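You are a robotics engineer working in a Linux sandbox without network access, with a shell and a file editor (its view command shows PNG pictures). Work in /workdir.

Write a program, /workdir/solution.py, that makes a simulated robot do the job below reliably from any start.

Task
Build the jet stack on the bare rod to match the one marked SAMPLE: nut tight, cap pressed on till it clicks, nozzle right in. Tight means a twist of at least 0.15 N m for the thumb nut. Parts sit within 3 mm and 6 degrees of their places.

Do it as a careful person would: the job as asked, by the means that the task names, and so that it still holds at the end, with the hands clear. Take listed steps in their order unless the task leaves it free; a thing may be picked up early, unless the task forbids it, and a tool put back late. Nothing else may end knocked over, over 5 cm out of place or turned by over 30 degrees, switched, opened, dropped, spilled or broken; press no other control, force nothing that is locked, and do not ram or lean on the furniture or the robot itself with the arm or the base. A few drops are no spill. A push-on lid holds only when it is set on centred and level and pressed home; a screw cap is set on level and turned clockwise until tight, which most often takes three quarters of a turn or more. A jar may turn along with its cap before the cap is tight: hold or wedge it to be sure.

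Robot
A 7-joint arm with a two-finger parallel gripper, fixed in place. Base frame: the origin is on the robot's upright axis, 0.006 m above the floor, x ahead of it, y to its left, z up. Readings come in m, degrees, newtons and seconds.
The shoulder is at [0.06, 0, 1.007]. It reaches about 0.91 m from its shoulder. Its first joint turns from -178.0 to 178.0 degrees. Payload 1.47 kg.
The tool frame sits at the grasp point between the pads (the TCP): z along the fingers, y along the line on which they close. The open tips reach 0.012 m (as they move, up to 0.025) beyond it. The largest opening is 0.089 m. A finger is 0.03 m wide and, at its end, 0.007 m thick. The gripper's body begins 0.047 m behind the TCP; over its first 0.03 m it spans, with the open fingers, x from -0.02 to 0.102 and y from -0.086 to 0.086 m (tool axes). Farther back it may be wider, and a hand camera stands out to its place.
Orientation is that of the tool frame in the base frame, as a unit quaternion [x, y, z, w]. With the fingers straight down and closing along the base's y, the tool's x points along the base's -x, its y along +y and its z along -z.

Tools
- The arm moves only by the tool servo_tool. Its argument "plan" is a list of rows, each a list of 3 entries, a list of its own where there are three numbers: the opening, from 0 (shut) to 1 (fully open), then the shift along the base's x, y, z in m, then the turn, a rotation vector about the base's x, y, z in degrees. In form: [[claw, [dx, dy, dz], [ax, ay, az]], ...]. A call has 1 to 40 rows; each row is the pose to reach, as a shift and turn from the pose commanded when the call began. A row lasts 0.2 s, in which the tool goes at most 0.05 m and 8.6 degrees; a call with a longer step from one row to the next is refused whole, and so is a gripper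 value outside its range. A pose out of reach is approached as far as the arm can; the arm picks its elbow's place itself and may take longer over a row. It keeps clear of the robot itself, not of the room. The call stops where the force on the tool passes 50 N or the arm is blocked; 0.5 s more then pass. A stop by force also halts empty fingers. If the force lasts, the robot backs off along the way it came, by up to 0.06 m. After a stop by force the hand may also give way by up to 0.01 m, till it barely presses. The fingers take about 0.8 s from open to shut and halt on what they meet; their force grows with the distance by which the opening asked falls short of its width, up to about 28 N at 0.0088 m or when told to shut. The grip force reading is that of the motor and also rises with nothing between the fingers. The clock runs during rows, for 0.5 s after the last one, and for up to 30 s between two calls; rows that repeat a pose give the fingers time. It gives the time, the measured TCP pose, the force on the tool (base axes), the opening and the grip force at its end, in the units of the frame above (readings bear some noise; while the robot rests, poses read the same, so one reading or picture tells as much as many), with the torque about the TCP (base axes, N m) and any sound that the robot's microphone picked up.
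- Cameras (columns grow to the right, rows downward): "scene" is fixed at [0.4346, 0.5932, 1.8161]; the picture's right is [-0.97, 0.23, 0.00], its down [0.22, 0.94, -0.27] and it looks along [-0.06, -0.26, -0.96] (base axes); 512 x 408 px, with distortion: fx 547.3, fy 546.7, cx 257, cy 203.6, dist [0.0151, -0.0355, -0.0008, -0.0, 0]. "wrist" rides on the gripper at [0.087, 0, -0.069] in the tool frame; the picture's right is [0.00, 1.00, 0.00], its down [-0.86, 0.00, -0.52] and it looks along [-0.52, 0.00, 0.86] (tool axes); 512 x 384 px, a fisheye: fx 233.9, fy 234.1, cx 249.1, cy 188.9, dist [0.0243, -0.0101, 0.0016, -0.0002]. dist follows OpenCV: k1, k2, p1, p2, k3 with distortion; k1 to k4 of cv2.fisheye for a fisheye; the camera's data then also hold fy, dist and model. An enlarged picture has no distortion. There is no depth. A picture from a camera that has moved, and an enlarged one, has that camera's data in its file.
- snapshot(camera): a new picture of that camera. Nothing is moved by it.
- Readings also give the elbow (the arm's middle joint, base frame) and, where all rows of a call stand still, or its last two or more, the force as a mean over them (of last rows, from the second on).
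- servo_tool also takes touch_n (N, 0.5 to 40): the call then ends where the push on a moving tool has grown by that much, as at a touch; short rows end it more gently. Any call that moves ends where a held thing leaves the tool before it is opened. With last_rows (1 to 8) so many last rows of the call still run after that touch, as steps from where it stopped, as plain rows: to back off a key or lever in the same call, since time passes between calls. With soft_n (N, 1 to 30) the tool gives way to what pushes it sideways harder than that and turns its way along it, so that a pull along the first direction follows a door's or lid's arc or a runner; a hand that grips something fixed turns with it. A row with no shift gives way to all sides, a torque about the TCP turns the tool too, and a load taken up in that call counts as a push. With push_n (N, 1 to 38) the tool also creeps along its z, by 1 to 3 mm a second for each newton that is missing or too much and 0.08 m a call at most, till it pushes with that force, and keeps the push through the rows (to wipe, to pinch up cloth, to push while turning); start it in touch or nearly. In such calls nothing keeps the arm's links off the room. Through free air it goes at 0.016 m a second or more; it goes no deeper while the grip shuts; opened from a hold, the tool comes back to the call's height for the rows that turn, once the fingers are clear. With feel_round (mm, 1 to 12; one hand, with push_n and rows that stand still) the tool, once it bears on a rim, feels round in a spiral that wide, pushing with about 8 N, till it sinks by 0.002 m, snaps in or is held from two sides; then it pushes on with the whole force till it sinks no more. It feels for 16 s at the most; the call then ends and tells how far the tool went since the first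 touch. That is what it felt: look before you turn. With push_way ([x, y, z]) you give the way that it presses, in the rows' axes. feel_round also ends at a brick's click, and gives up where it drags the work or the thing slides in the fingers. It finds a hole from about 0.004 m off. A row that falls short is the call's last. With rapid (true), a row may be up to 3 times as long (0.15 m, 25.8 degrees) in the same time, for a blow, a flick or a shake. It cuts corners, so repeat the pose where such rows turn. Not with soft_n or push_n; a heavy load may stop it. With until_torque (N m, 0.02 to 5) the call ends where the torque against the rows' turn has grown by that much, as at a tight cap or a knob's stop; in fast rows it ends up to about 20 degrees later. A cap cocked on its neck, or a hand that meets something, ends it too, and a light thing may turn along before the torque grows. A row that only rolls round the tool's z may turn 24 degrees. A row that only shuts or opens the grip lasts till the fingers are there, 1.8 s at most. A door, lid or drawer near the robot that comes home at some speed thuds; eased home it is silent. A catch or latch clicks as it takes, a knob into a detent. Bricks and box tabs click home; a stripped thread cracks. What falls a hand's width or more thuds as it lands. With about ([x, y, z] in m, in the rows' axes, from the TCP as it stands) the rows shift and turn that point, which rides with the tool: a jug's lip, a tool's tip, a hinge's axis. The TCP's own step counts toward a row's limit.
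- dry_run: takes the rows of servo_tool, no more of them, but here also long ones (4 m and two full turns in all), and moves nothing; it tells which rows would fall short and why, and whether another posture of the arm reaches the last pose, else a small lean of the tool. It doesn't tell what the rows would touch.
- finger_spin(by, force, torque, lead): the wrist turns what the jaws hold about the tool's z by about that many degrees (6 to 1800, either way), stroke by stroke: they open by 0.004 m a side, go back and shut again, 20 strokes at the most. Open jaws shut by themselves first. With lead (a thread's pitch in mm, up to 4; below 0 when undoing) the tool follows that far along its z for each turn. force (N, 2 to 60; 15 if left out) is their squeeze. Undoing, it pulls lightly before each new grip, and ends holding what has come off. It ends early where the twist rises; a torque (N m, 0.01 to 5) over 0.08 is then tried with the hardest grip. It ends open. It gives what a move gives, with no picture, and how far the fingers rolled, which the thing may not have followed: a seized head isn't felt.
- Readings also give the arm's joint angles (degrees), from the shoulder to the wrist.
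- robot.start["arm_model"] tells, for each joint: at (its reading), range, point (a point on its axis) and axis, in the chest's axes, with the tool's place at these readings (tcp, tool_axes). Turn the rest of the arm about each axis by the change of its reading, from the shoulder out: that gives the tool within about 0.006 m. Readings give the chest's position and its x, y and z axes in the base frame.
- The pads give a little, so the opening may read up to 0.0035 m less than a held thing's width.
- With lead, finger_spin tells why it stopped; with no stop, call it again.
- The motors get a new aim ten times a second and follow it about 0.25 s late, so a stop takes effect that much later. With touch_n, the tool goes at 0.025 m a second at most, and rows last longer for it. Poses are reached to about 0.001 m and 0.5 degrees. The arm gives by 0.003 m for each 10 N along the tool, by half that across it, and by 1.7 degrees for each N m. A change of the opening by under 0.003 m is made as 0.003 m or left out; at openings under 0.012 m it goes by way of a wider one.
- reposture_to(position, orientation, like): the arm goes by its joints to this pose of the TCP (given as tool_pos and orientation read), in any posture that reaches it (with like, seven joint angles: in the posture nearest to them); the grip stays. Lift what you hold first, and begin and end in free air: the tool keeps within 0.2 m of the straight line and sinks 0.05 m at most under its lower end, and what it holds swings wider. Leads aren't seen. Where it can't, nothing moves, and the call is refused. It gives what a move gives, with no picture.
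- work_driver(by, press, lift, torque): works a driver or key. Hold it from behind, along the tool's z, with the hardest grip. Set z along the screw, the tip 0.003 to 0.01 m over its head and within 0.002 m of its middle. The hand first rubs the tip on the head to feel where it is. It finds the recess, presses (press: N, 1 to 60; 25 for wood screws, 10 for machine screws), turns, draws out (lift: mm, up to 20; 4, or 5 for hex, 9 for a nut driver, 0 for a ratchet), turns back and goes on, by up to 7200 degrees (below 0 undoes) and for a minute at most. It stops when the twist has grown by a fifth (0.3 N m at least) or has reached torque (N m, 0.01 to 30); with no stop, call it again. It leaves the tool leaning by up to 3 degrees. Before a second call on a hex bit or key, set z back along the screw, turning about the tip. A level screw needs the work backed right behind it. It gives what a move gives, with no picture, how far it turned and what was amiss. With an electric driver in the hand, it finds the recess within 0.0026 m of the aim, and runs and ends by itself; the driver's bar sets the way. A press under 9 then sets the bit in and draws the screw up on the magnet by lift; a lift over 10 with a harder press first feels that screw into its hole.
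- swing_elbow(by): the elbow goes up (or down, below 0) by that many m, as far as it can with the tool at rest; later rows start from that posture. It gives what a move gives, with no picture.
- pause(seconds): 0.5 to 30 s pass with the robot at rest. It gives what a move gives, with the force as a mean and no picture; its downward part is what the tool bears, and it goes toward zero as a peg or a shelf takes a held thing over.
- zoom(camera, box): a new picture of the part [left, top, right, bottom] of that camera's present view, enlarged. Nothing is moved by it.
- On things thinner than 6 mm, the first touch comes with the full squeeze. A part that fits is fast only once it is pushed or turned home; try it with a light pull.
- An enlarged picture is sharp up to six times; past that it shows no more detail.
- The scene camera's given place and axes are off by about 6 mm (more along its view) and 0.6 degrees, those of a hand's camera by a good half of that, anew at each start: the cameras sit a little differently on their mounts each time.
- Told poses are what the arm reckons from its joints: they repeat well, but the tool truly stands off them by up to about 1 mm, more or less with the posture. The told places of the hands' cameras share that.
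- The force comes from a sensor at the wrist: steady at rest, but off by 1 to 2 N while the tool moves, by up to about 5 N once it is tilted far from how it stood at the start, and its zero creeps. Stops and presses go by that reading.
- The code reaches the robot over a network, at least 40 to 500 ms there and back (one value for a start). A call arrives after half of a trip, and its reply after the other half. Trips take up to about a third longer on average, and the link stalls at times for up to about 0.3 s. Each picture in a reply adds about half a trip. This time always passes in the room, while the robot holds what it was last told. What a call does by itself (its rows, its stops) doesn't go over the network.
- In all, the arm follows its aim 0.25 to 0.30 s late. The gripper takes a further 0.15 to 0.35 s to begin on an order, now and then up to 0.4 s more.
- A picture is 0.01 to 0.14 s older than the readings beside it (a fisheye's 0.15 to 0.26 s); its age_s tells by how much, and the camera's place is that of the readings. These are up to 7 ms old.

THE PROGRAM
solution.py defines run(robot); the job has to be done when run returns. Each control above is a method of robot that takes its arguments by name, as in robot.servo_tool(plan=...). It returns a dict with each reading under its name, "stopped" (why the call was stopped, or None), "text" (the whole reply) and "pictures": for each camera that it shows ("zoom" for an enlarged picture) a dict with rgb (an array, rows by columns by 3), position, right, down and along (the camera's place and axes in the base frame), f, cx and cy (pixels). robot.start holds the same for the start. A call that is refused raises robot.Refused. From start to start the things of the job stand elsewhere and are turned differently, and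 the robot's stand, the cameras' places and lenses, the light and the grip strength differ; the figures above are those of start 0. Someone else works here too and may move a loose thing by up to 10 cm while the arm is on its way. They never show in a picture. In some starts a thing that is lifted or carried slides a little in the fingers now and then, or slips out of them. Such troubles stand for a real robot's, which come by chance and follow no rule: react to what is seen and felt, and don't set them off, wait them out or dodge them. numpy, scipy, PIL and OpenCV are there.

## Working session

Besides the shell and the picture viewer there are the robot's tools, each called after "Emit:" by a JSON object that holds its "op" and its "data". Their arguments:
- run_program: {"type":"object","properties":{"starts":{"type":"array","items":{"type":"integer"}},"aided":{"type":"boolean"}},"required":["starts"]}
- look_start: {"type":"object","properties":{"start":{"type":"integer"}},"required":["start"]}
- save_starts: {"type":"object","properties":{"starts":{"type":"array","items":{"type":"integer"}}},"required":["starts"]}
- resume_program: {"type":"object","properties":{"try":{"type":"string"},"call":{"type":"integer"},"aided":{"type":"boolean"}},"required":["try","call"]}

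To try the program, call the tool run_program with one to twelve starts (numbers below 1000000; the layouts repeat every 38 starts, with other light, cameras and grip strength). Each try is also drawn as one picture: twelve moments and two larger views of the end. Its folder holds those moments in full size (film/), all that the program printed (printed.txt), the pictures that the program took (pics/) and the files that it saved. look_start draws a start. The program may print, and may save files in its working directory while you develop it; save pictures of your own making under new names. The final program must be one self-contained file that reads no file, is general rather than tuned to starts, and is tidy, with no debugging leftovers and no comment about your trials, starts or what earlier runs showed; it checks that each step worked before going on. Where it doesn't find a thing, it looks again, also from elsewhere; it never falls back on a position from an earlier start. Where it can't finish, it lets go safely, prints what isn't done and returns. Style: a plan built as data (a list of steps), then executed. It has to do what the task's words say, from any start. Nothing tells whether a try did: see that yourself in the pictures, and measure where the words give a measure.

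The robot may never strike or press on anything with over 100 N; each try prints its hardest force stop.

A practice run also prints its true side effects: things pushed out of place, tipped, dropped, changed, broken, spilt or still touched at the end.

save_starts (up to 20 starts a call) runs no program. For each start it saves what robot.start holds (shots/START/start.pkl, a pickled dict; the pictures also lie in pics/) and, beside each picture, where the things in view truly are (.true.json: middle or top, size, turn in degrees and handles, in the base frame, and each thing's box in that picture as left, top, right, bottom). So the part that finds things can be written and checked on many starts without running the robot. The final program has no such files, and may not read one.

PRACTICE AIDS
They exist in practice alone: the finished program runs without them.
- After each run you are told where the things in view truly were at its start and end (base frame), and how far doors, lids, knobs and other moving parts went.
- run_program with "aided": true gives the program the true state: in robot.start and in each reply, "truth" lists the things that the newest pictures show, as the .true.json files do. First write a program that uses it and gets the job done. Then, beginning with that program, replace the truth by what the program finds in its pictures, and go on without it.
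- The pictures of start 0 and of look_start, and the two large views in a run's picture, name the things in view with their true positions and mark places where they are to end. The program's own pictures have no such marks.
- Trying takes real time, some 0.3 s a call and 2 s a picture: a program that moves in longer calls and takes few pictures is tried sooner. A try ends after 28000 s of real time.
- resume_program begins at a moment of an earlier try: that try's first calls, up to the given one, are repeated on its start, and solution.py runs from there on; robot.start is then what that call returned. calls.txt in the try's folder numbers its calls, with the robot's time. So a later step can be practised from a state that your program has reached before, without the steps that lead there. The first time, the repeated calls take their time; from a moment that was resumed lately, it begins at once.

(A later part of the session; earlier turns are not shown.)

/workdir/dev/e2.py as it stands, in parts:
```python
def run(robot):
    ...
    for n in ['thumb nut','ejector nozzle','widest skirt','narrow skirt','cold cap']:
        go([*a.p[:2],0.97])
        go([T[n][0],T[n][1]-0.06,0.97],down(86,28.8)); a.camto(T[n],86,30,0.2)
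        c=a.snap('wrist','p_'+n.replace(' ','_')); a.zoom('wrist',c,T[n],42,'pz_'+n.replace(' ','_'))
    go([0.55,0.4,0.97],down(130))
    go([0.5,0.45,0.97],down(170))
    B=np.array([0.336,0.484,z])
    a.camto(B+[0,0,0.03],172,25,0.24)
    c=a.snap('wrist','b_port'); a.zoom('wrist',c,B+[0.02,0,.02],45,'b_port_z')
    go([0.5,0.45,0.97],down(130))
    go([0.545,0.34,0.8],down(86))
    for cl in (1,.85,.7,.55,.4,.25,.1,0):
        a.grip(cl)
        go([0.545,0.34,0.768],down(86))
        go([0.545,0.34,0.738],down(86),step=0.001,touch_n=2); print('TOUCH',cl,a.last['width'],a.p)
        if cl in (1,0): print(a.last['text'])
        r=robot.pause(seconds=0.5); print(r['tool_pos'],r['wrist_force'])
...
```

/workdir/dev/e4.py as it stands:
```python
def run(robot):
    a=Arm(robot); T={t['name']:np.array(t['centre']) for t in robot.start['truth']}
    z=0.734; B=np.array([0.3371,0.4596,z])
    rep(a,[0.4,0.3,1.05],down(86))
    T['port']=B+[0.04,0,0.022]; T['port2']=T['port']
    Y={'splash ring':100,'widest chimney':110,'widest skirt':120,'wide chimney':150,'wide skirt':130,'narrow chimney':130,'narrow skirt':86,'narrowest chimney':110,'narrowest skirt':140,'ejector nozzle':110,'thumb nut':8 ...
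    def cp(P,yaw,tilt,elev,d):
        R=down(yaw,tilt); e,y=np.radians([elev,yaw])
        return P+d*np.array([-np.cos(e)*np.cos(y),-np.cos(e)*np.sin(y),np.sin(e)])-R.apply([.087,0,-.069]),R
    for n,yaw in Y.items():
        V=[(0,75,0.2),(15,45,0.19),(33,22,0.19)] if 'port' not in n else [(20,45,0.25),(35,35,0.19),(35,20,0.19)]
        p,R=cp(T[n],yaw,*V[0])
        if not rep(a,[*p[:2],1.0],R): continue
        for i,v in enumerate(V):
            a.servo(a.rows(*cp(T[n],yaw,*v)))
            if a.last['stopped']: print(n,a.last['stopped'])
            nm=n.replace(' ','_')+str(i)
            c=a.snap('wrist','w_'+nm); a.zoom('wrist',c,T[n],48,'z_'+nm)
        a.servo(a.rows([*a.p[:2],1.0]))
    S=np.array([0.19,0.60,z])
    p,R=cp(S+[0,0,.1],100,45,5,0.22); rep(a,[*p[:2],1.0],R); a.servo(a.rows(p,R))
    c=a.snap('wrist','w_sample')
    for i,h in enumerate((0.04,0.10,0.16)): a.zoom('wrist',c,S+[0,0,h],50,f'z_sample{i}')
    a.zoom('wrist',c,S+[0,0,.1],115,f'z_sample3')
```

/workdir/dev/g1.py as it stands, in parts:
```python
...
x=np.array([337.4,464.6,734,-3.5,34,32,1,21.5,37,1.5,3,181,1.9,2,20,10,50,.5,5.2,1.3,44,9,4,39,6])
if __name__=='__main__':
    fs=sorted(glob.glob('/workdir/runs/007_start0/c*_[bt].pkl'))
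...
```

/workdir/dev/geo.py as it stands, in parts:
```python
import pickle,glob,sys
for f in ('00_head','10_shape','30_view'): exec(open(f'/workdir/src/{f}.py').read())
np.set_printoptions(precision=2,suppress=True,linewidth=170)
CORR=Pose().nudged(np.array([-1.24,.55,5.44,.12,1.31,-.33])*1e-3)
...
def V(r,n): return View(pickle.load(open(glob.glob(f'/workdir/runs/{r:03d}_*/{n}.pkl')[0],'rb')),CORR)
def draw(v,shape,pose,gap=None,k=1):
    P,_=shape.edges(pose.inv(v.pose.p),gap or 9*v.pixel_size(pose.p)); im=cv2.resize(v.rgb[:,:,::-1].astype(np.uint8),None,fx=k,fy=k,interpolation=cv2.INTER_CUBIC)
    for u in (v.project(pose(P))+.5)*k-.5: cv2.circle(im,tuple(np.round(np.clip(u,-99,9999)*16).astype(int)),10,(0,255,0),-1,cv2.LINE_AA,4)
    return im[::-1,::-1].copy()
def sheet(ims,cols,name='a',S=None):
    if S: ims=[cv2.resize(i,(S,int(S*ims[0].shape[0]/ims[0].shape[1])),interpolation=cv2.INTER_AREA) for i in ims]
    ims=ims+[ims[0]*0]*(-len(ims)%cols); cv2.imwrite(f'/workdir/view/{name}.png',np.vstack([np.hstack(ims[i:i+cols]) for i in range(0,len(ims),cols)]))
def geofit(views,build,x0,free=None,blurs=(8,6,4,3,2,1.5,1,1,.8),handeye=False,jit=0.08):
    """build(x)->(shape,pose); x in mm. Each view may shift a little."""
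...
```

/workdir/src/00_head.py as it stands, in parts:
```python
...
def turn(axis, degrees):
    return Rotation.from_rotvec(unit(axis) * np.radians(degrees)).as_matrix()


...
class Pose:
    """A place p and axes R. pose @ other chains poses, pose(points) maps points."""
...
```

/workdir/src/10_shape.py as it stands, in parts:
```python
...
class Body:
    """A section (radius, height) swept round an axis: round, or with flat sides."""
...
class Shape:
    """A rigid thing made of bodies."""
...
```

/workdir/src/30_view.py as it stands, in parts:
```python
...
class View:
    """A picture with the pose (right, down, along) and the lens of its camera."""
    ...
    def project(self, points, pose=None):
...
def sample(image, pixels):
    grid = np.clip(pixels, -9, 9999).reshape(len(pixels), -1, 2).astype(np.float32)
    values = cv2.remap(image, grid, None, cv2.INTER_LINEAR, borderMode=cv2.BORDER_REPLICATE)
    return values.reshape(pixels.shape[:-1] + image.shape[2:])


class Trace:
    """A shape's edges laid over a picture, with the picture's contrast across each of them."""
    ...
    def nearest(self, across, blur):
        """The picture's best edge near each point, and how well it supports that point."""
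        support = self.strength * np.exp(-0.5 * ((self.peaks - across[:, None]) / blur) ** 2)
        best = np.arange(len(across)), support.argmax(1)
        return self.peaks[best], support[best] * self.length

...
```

View /workdir/view/a.png

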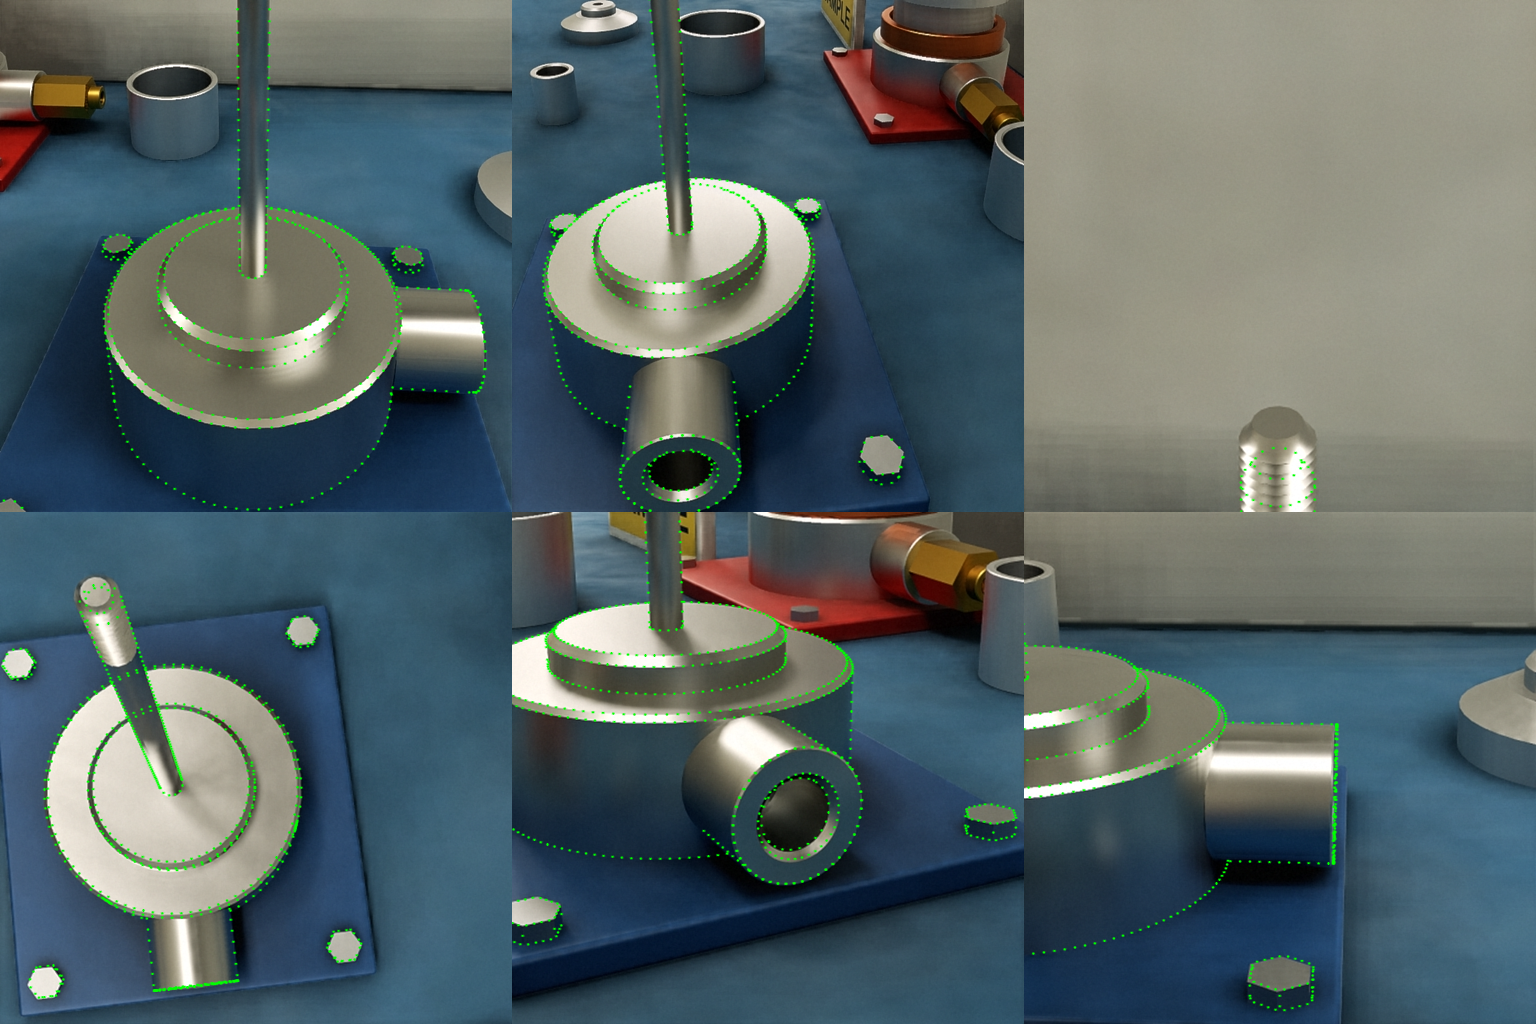

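```bash
cd /workdir; cat > dev/g2.py <<'E'
exec(open('/workdir/dev/g1.py').read().split("if __name__")[0])
x=np.array([337.25,463.7,733.69,-3.53,32.91,30,1,21.05,36,1.5,2.95,183,1.9,1.7,18,10.95,50,.5,5.5,1.3,44,9,4,40,6])
fs=sorted(glob.glob('/workdir/runs/007_start0/c*_t.pkl'))
vt=[V(7,f[-9:-4]) for f in fs[::2]]+[V(4,'b_side_z1')]
y,sh,he,sup=geofit(vt,build,x,[11,12,13],blurs=(4,3,2,1.5,1)); print(y[11:14],sup)
y,sh,he,sup=geofit([V(8,'z_port'+k) for k in ('0','1','2','20','21','22')]+[V(7,'c14_b'),V(6,'b_port_z')],build,x,[14,15,16,17,18,19],blurs=(2,1.5,1,.8)); print(y[14:20],sup)
T={t['name']:np.array(t['centre'])*1e3 for t in pickle.load(open('/workdir/dev/layouts.pkl','rb'))[0]['T']}
def tube(x):
    R,r,H,c,d=x[3:]; return Shape(Body([(r+d,0),(R-c,0),(R,c),(R,H-c),(R-c,H),(r+d,H),(r,H-d),(r,d)])),Pose(x[:3]*MM)
def skirt(x):
    R,h,rs,H,r,top,c,hr=x[3:]; return Shape(Body([(hr,0),(R,0),(R,h),(rs,H),(r,H),(r,top-c),(r-c,top),(hr,top)])),Pose(x[:3]*MM)
def skirt4(x):
    R,h,rs,H,hr=x[3:]; return Shape(Body([(hr,0),(R,0),(R,h),(rs,H),(hr,H)])),Pose(x[:3]*MM)
def nut(x):
    R,h,r,H,hr=x[3:]; return Shape(Body([(hr,0),(r,0),(r,h),(R,h),(R,H),(hr,H)])),Pose(x[:3]*MM)
def cap(x):
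    R,H,c=x[3:]; return Shape(Body([(0,0),(R,0),(R,H-c),(R-c,H),(0,H)])),Pose(x[:3]*MM)
def noz(x):
    yaw,r,c,L,a,l,rt,lt=x[3:]; return Shape(Body([(0,0),(r-c,0),(r,c),(r,L),(0,L)]),Body([(0,L),(a,L),(a,L+l),(0,L+l)],6),Body([(0,L+l),(rt,L+l),(rt,lt-.7),(rt-.7,lt),(0,lt)])),Pose(x[:3]*MM+Z*.008,turn(Z,yaw)@turn(Y,90))@Pose((0,0,-.021))
ims=[]
for n,b,p in [('splash ring',tube,[29.5,25,10,.5,1]),('widest chimney',tube,[24,21.6,32,.5,.8]),('narrow chimney',tube,[14,11.6,26,.5,.8]),('narrowest chimney',tube,[9.5,7.1,24,.5,.8]),('widest skirt',skirt,[29.5,9,19.5,14,16,20,1.5,3.5]),('wide skirt',skirt,[24.5,9,14.5,14,11,20,1.5,3.5]),('narrow skirt',skirt,[19.5,9,10,14,6.5,20,1.5,3.5]),('narrowest skirt',skirt4,[15,9,8,14,3.5]),('thumb nut',nut,[10.8,3,7,13,3.3]),('cold cap',cap,[14,14,1]),('ejector nozzle',noz,[0,5.2,1,15,8,22,4.5,42])]:
    m=n.replace(' ','_'); vs=[View(pickle.load(open(f,'rb')),CORR) for f in sorted(glob.glob(f'/workdir/runs/008_*/z_{m}?.pkl'))+glob.glob(f'/workdir/runs/006_*/pz_{m}.pkl')]
    x=np.r_[T[n][:2],733.69,p]
    x,*_=geofit(vs,b,x,[0,1],blurs=(8,6,4,3))
    x,sh,he,sup=geofit(vs,b,x,[0,1]+list(range(3,len(x))),blurs=(2.4,2.4,2.4,2,1.5,1,.8)); print(n,x,sup)
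    ims.append(draw(vs[min(2,len(vs)-1)],*b(x)))
sheet(ims,4)
E
time python3 dev/g2.py
```

```text
[183.32   1.97   1.94] [0.44 0.41 0.23 0.36 0.48 0.56 0.57 0.54 0.53 0.56 0.74 0.73 0.57 0.55 0.56 0.62 0.6  0.31]
[18.   10.99 50.03  0.31  5.78  1.24] [0.72 0.74 0.75 0.67 0.67 0.54 0.75 0.76]
splash ring [336.87 351.71 733.69  29.38  24.48  10.1    0.25   1.23] [0.74 0.74 0.76]
widest chimney [157.58 490.77 733.69  23.98  21.39  31.87   0.22   0.61] [0.76 0.79 0.76]
narrow chimney [139.58 349.35 733.69  13.98  11.41  25.82   0.17   0.6 ] [0.76 0.74 0.73]
narrowest chimney [192.02 410.03 733.69   9.52   6.92  23.89   0.24   0.63] [0.71 0.78 0.75]
widest skirt [447.13 534.59 733.69  29.46   8.94  19.45  13.98  16.14  19.91   1.31   3.31] [0.78 0.74 0.78 0.74]
wide skirt [ 65.86 419.86 733.69  24.47   8.94  14.46  13.99  11.13  19.89   1.28   3.31] [0.82 0.78 0.76]
narrow skirt [618.53 365.43 733.69  19.5    8.96   9.98  14.02   6.7   19.96   1.37   3.31] [0.8]
narrowest skirt [ 67.2  344.78 733.69  15.01   8.87   8.    13.9    3.3 ] [0.8  0.79 0.7 ]
thumb nut [469.53 384.13 733.69  10.77   2.83   6.75  12.85   3.3 ] [0.53 0.54 0.65 0.59]
cold cap [724.33 416.33 733.69  13.95  13.98   1.02] [0.86]
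ejector nozzle [532.96 465.88 733.69   0.01   5.48   1.29  14.92   7.96  21.97   4.96  42.13] [0.72]
real	0m10.477s
user	0m15.499s
sys	0m0.289s
```

View /workdir/view/a.png

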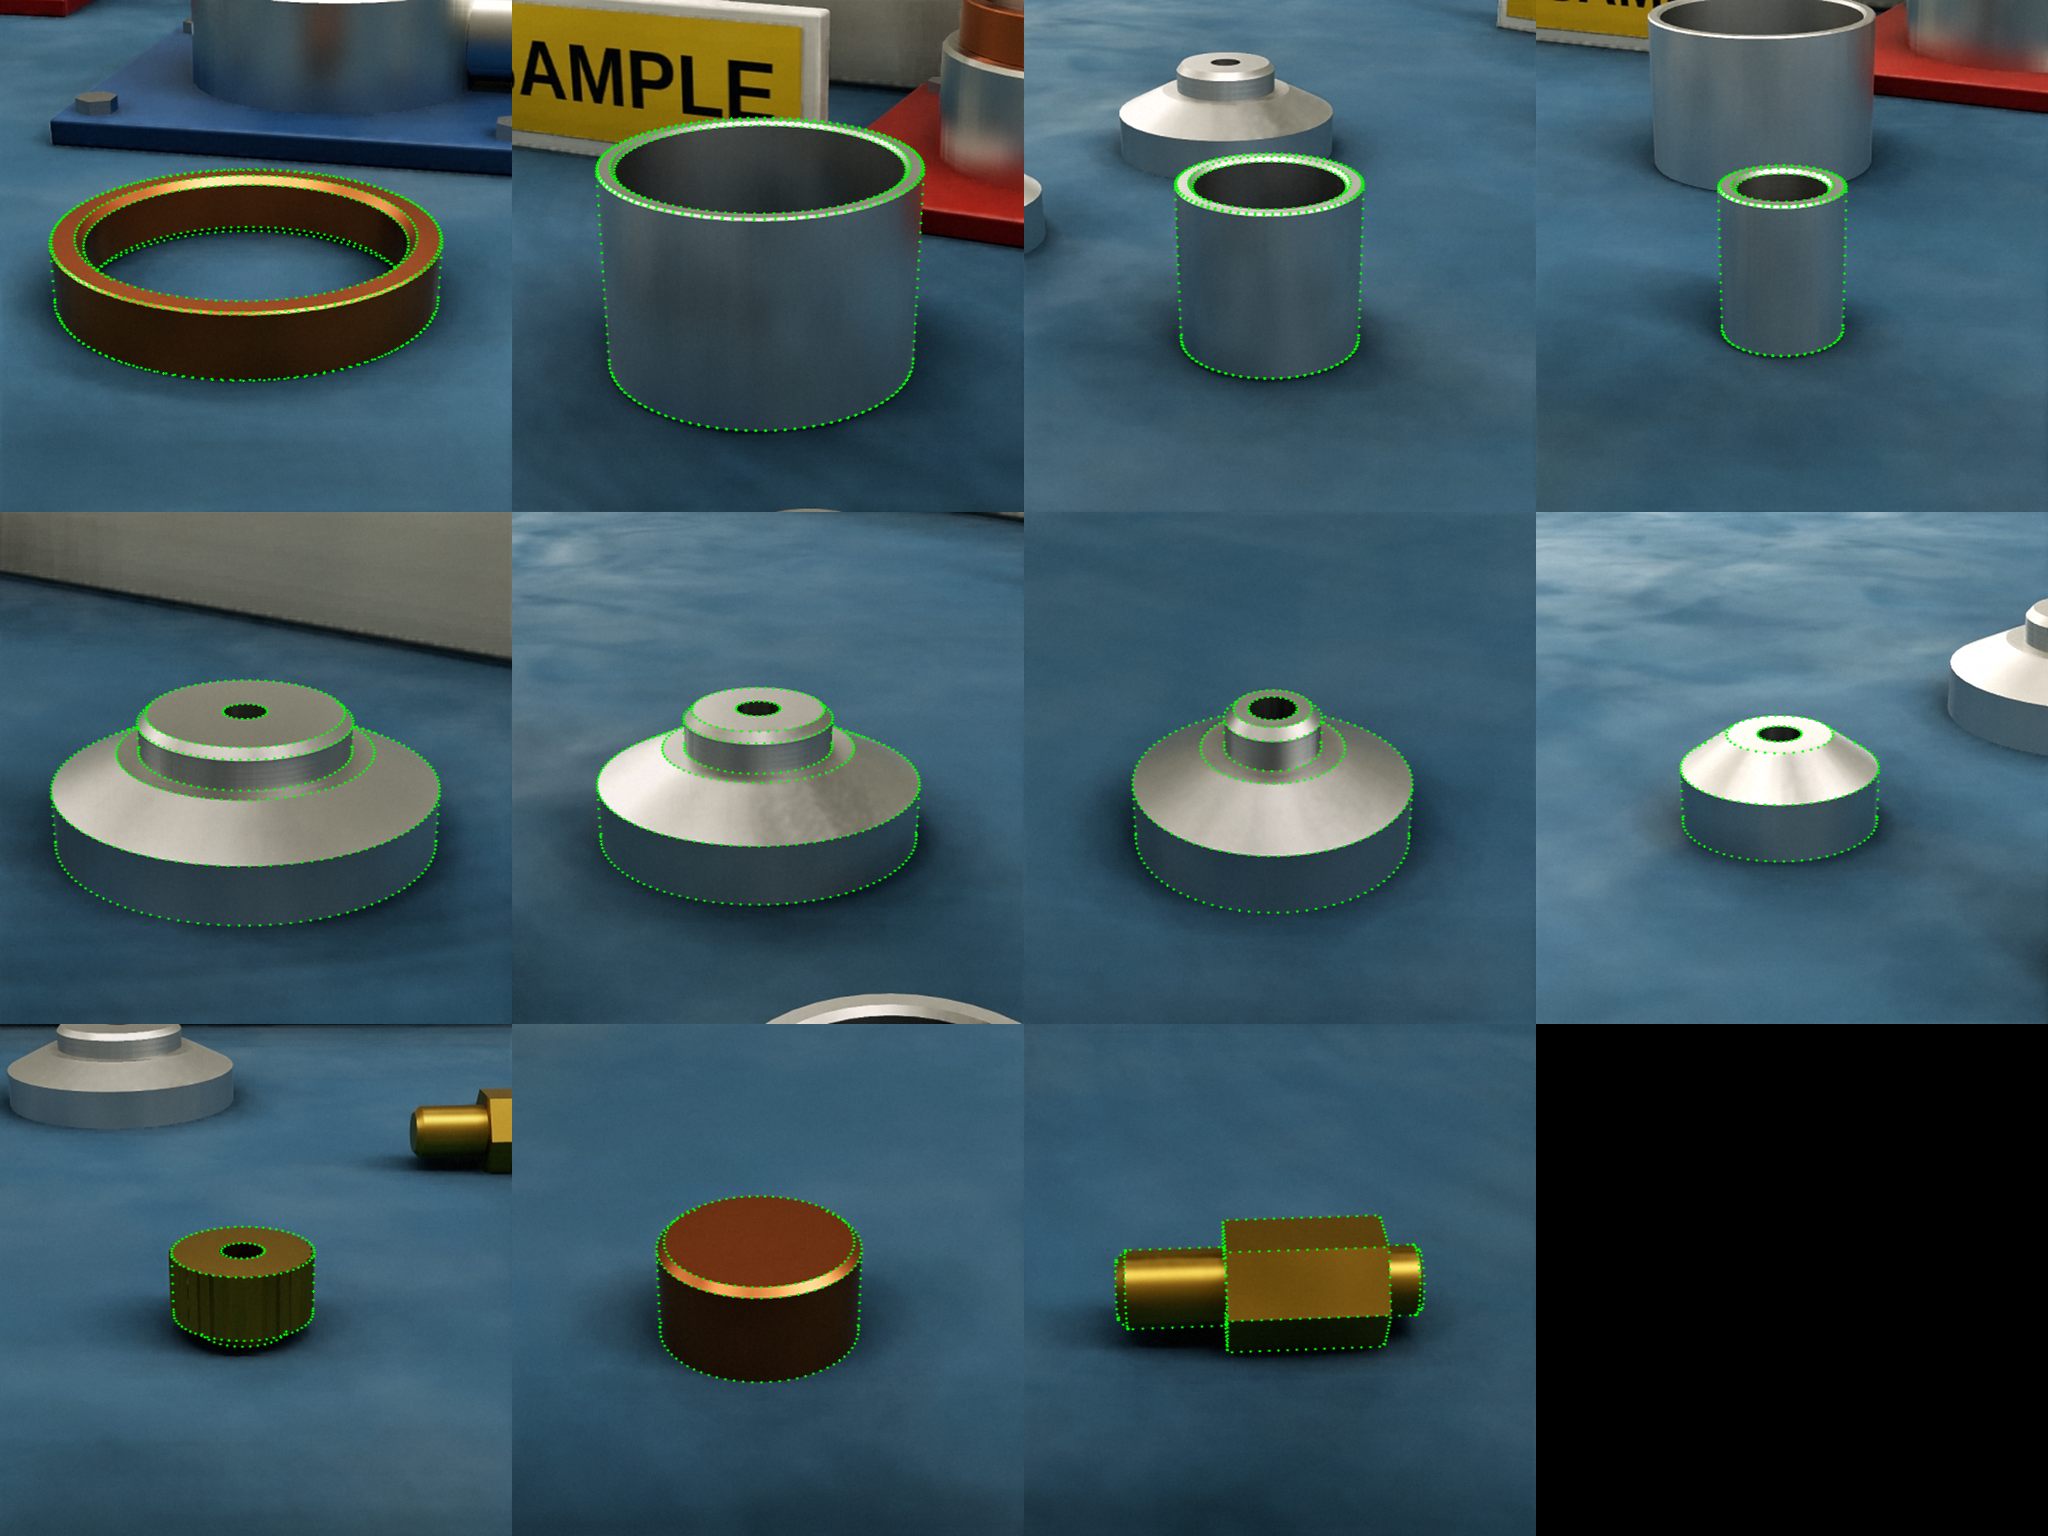

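```bash
cd /workdir; cat > src/20_parts.py <<'E'

def tube(outer, inner, height, bevel):
    return Shape(Body([(inner + bevel, 0), (outer, 0), (outer, height - 0.15),
                       (inner + bevel, height), (inner, height - bevel), (inner, bevel)]))


def skirt(outer, recess, seat, spigot=None):
    top = [(spigot, 14), (spigot, 18.6), (spigot - 1.35, 20), (3.3, 20)] if spigot else [(3.3, 14)]
    return Shape(Body([(3.3, 9), (recess, 9), (recess, 0), (outer, 0), (outer, 9), (seat, 14)] + top))


@dataclass(frozen=True)
class Part:
    """A loose part. Its own frame has z along its axis, from the end that goes on first."""
    name: str
    kind: str
    metal: str
    shape: Shape
    radius: float
    height: float
    band: tuple     # the stretch of its axis where the fingers can hold it
    seat: float     # how high above the bench it sits in the sample


def part(name, kind, metal, shape, radius, height, band, seat):
    return Part(name, kind, metal, shape, radius * MM, height * MM, (band[0] * MM, band[1] * MM), seat * MM)


RING = part("splash ring", "ring", "copper", tube(29.4, 24.4, 10, 1.25), 29.4, 10, (0, 10), 30)
CHIMNEYS = [
    part(f"{size} chimney", "chimney", "steel", tube(r, r - 2.6, h, 0.6), r, h, (0, h), seat)
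    for size, r, h, seat in (("widest", 24, 32, 30), ("wide", 19, 28, 67),
                             ("narrow", 14, 26, 100), ("narrowest", 9.5, 24, 131))]
SKIRTS = [
    part("widest skirt", "skirt", "steel", skirt(29.5, 24.3, 19.5, 16.1), 29.5, 20, (0, 9), 53),
    part("wide skirt", "skirt", "steel", skirt(24.5, 19.3, 14.5, 11.1), 24.5, 20, (0, 9), 86),
    part("narrow skirt", "skirt", "steel", skirt(19.5, 14.3, 10, 6.6), 19.5, 20, (0, 9), 117),
    part("narrowest skirt", "skirt", "steel", skirt(15, 9.8, 8), 15, 14, (0, 9), 146)]
NUT = part("thumb nut", "nut", "brass",
           Shape(Body([(3.3, 0), (6.8, 0), (6.8, 3), (10.8, 3), (10.8, 13), (3.3, 13)])), 11, 13, (3, 13), 160)
CAP = part("cold cap", "cap", "copper",
           Shape(Body([(0, 9), (3.3, 9), (3.3, 0), (14, 0), (14, 13), (13, 14), (0, 14)])), 14, 14, (0, 13), 174.5)
NOZZLE = part("ejector nozzle", "nozzle", "brass",
              Shape(Body([(0, 0), (4.2, 0), (5.5, 1.3), (5.5, 15), (0, 15)]),
                    Body([(0, 15), (8, 15), (8, 37), (0, 37)], sides=6),
                    Body([(0, 37), (5, 37), (5, 41.3), (4.3, 42), (0, 42)])), 9.2, 42, (15, 37), 18)
PARTS = [RING, *CHIMNEYS, *SKIRTS, NUT, CAP, NOZZLE]

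# A stand's frame: on the bench under its rod, x out of its port, y toward the wall.
ROD_TOP = 183.4 * MM
PORT_MOUTH = np.array([50, 0, 18]) * MM
STAND = Shape(
    Body([(0, 6), (32.9, 6), (32.9, 29), (31.9, 30), (21.1, 30), (21.1, 34.5), (19.6, 36), (2.95, 36),
          (2.95, 181.4), (1.95, 183.4), (0, 183.4)]),
    Body([(0, 30), (11, 30), (11, 49.9), (7, 50), (5.8, 48.8), (5.8, 31), (0, 31)],
         pose=Pose(Z * 18 * MM, turn(Y, 90))),
    *(Body([(0, 6), (4, 6), (4, 9), (0, 9)], 6, Pose((x * MM, y * MM, 0))) for x in (-44, 44) for y in (-40, 40)))

E
sed -i "s/'10_shape','30_view'/'10_shape','20_parts','30_view'/" dev/geo.py
cat > dev/g3.py <<'E'
exec(open('/workdir/dev/geo.py').read())
B=Pose(np.array([337.25,463.7,733.69])*MM,turn(Z,-3.53))
def samp(x):
    bs=list(STAND.bodies)
    for p,z in zip(PARTS[:-1],x[4:]): bs+=[Body(b.section/MM,0,Pose(Z*z*MM)) for b in p.shape.bodies]
    bs+=[Body(b.section/MM,b.sides,Pose((x[-1]*MM,0,.018),turn(Y,90))) for b in NOZZLE.shape.bodies]
    return Shape(*bs),B@Pose(x[:3]*MM,turn(Z,x[3]))
vs=[V(8,f'z_sample{i}') for i in range(4)]+[V(4,f's_side_z{i}') for i in ('',0,1,2)]
best=max(((Trace(vs[3],*samp(np.r_[a,b,0,0,[p.seat/MM for p in PARTS[:-1]],35]),4)),a,b) and (lambda t:t.nearest(np.zeros(len(t.points)),2)[1].sum()/t.length.sum())(Trace(vs[3],*samp(np.r_[a,b,0,0,[p.seat/MM for p in PARTS[:-1]],35]),4)) for a in (-155,) for b in (125,)); print(best)
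x=np.r_[-155,125,0,0,[p.seat/MM for p in PARTS[:-1]],35]
x,sh,he,sup=geofit(vs[3:5],samp,x,[0,1],blurs=(10,8,6,4,3,3)); print(x,sup)
x,sh,he,sup=geofit(vs,samp,x,blurs=(2.4,2,1.5,1)); print(x,sup)
ims=[draw(v,*samp(x)) for v in (vs[2],vs[4])]
v=V(7,'c00_w'); g=np.mgrid[.25:-.262:-.001,-.35:.162:.001]; P=B(np.dstack([g[1],g[0],0*g[0]])); im=sample(v.rgb,v.project(P))[:,:,::-1].astype(np.uint8).copy()
cv2.line(im,(0,75),(100,75),(0,255,0)); ims.append(im); sheet(ims,3)
def hit(v,uv,ax,val):
    o=B.inv(v.pose.p); d=B.R.T@v.pose.R@np.r_[(511-np.array(uv)-v.centre)/v.focal,1]; return (o+d*(val-o[ax])/d[ax])*1e3
v=V(7,'c18_b'); print('plate',hit(v,(326,92),2,.006),hit(v,(375,460),2,.006))
print('wall',hit(V(8,'z_port22'),(300,119),2,0),hit(V(6,'pz_widest_skirt'),(200,50),2,0))
E
time python3 dev/g3.py
```

```text
0.4647364079639943
[-150.28  124.76    0.      0.     30.     30.     67.    100.    131.     53.     86.    117.    146.    160.    174.5    35.  ] [0.84 0.82]
[-150.44  125.53   -0.58    0.18   30.16   30.     67.17  100.54  131.94   53.35   86.63  117.9   147.2   161.24  175.45   35.58] [0.69 0.68 0.57 0.72 0.76 0.7  0.65 0.56]
plate [-51.6   47.84   6.  ] [51.96 47.48  6.  ]
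wall [ 43.77 180.66   0.  ] [ 96.08 180.49   0.  ]
real	0m16.975s
user	0m17.832s
sys	0m0.359s
```

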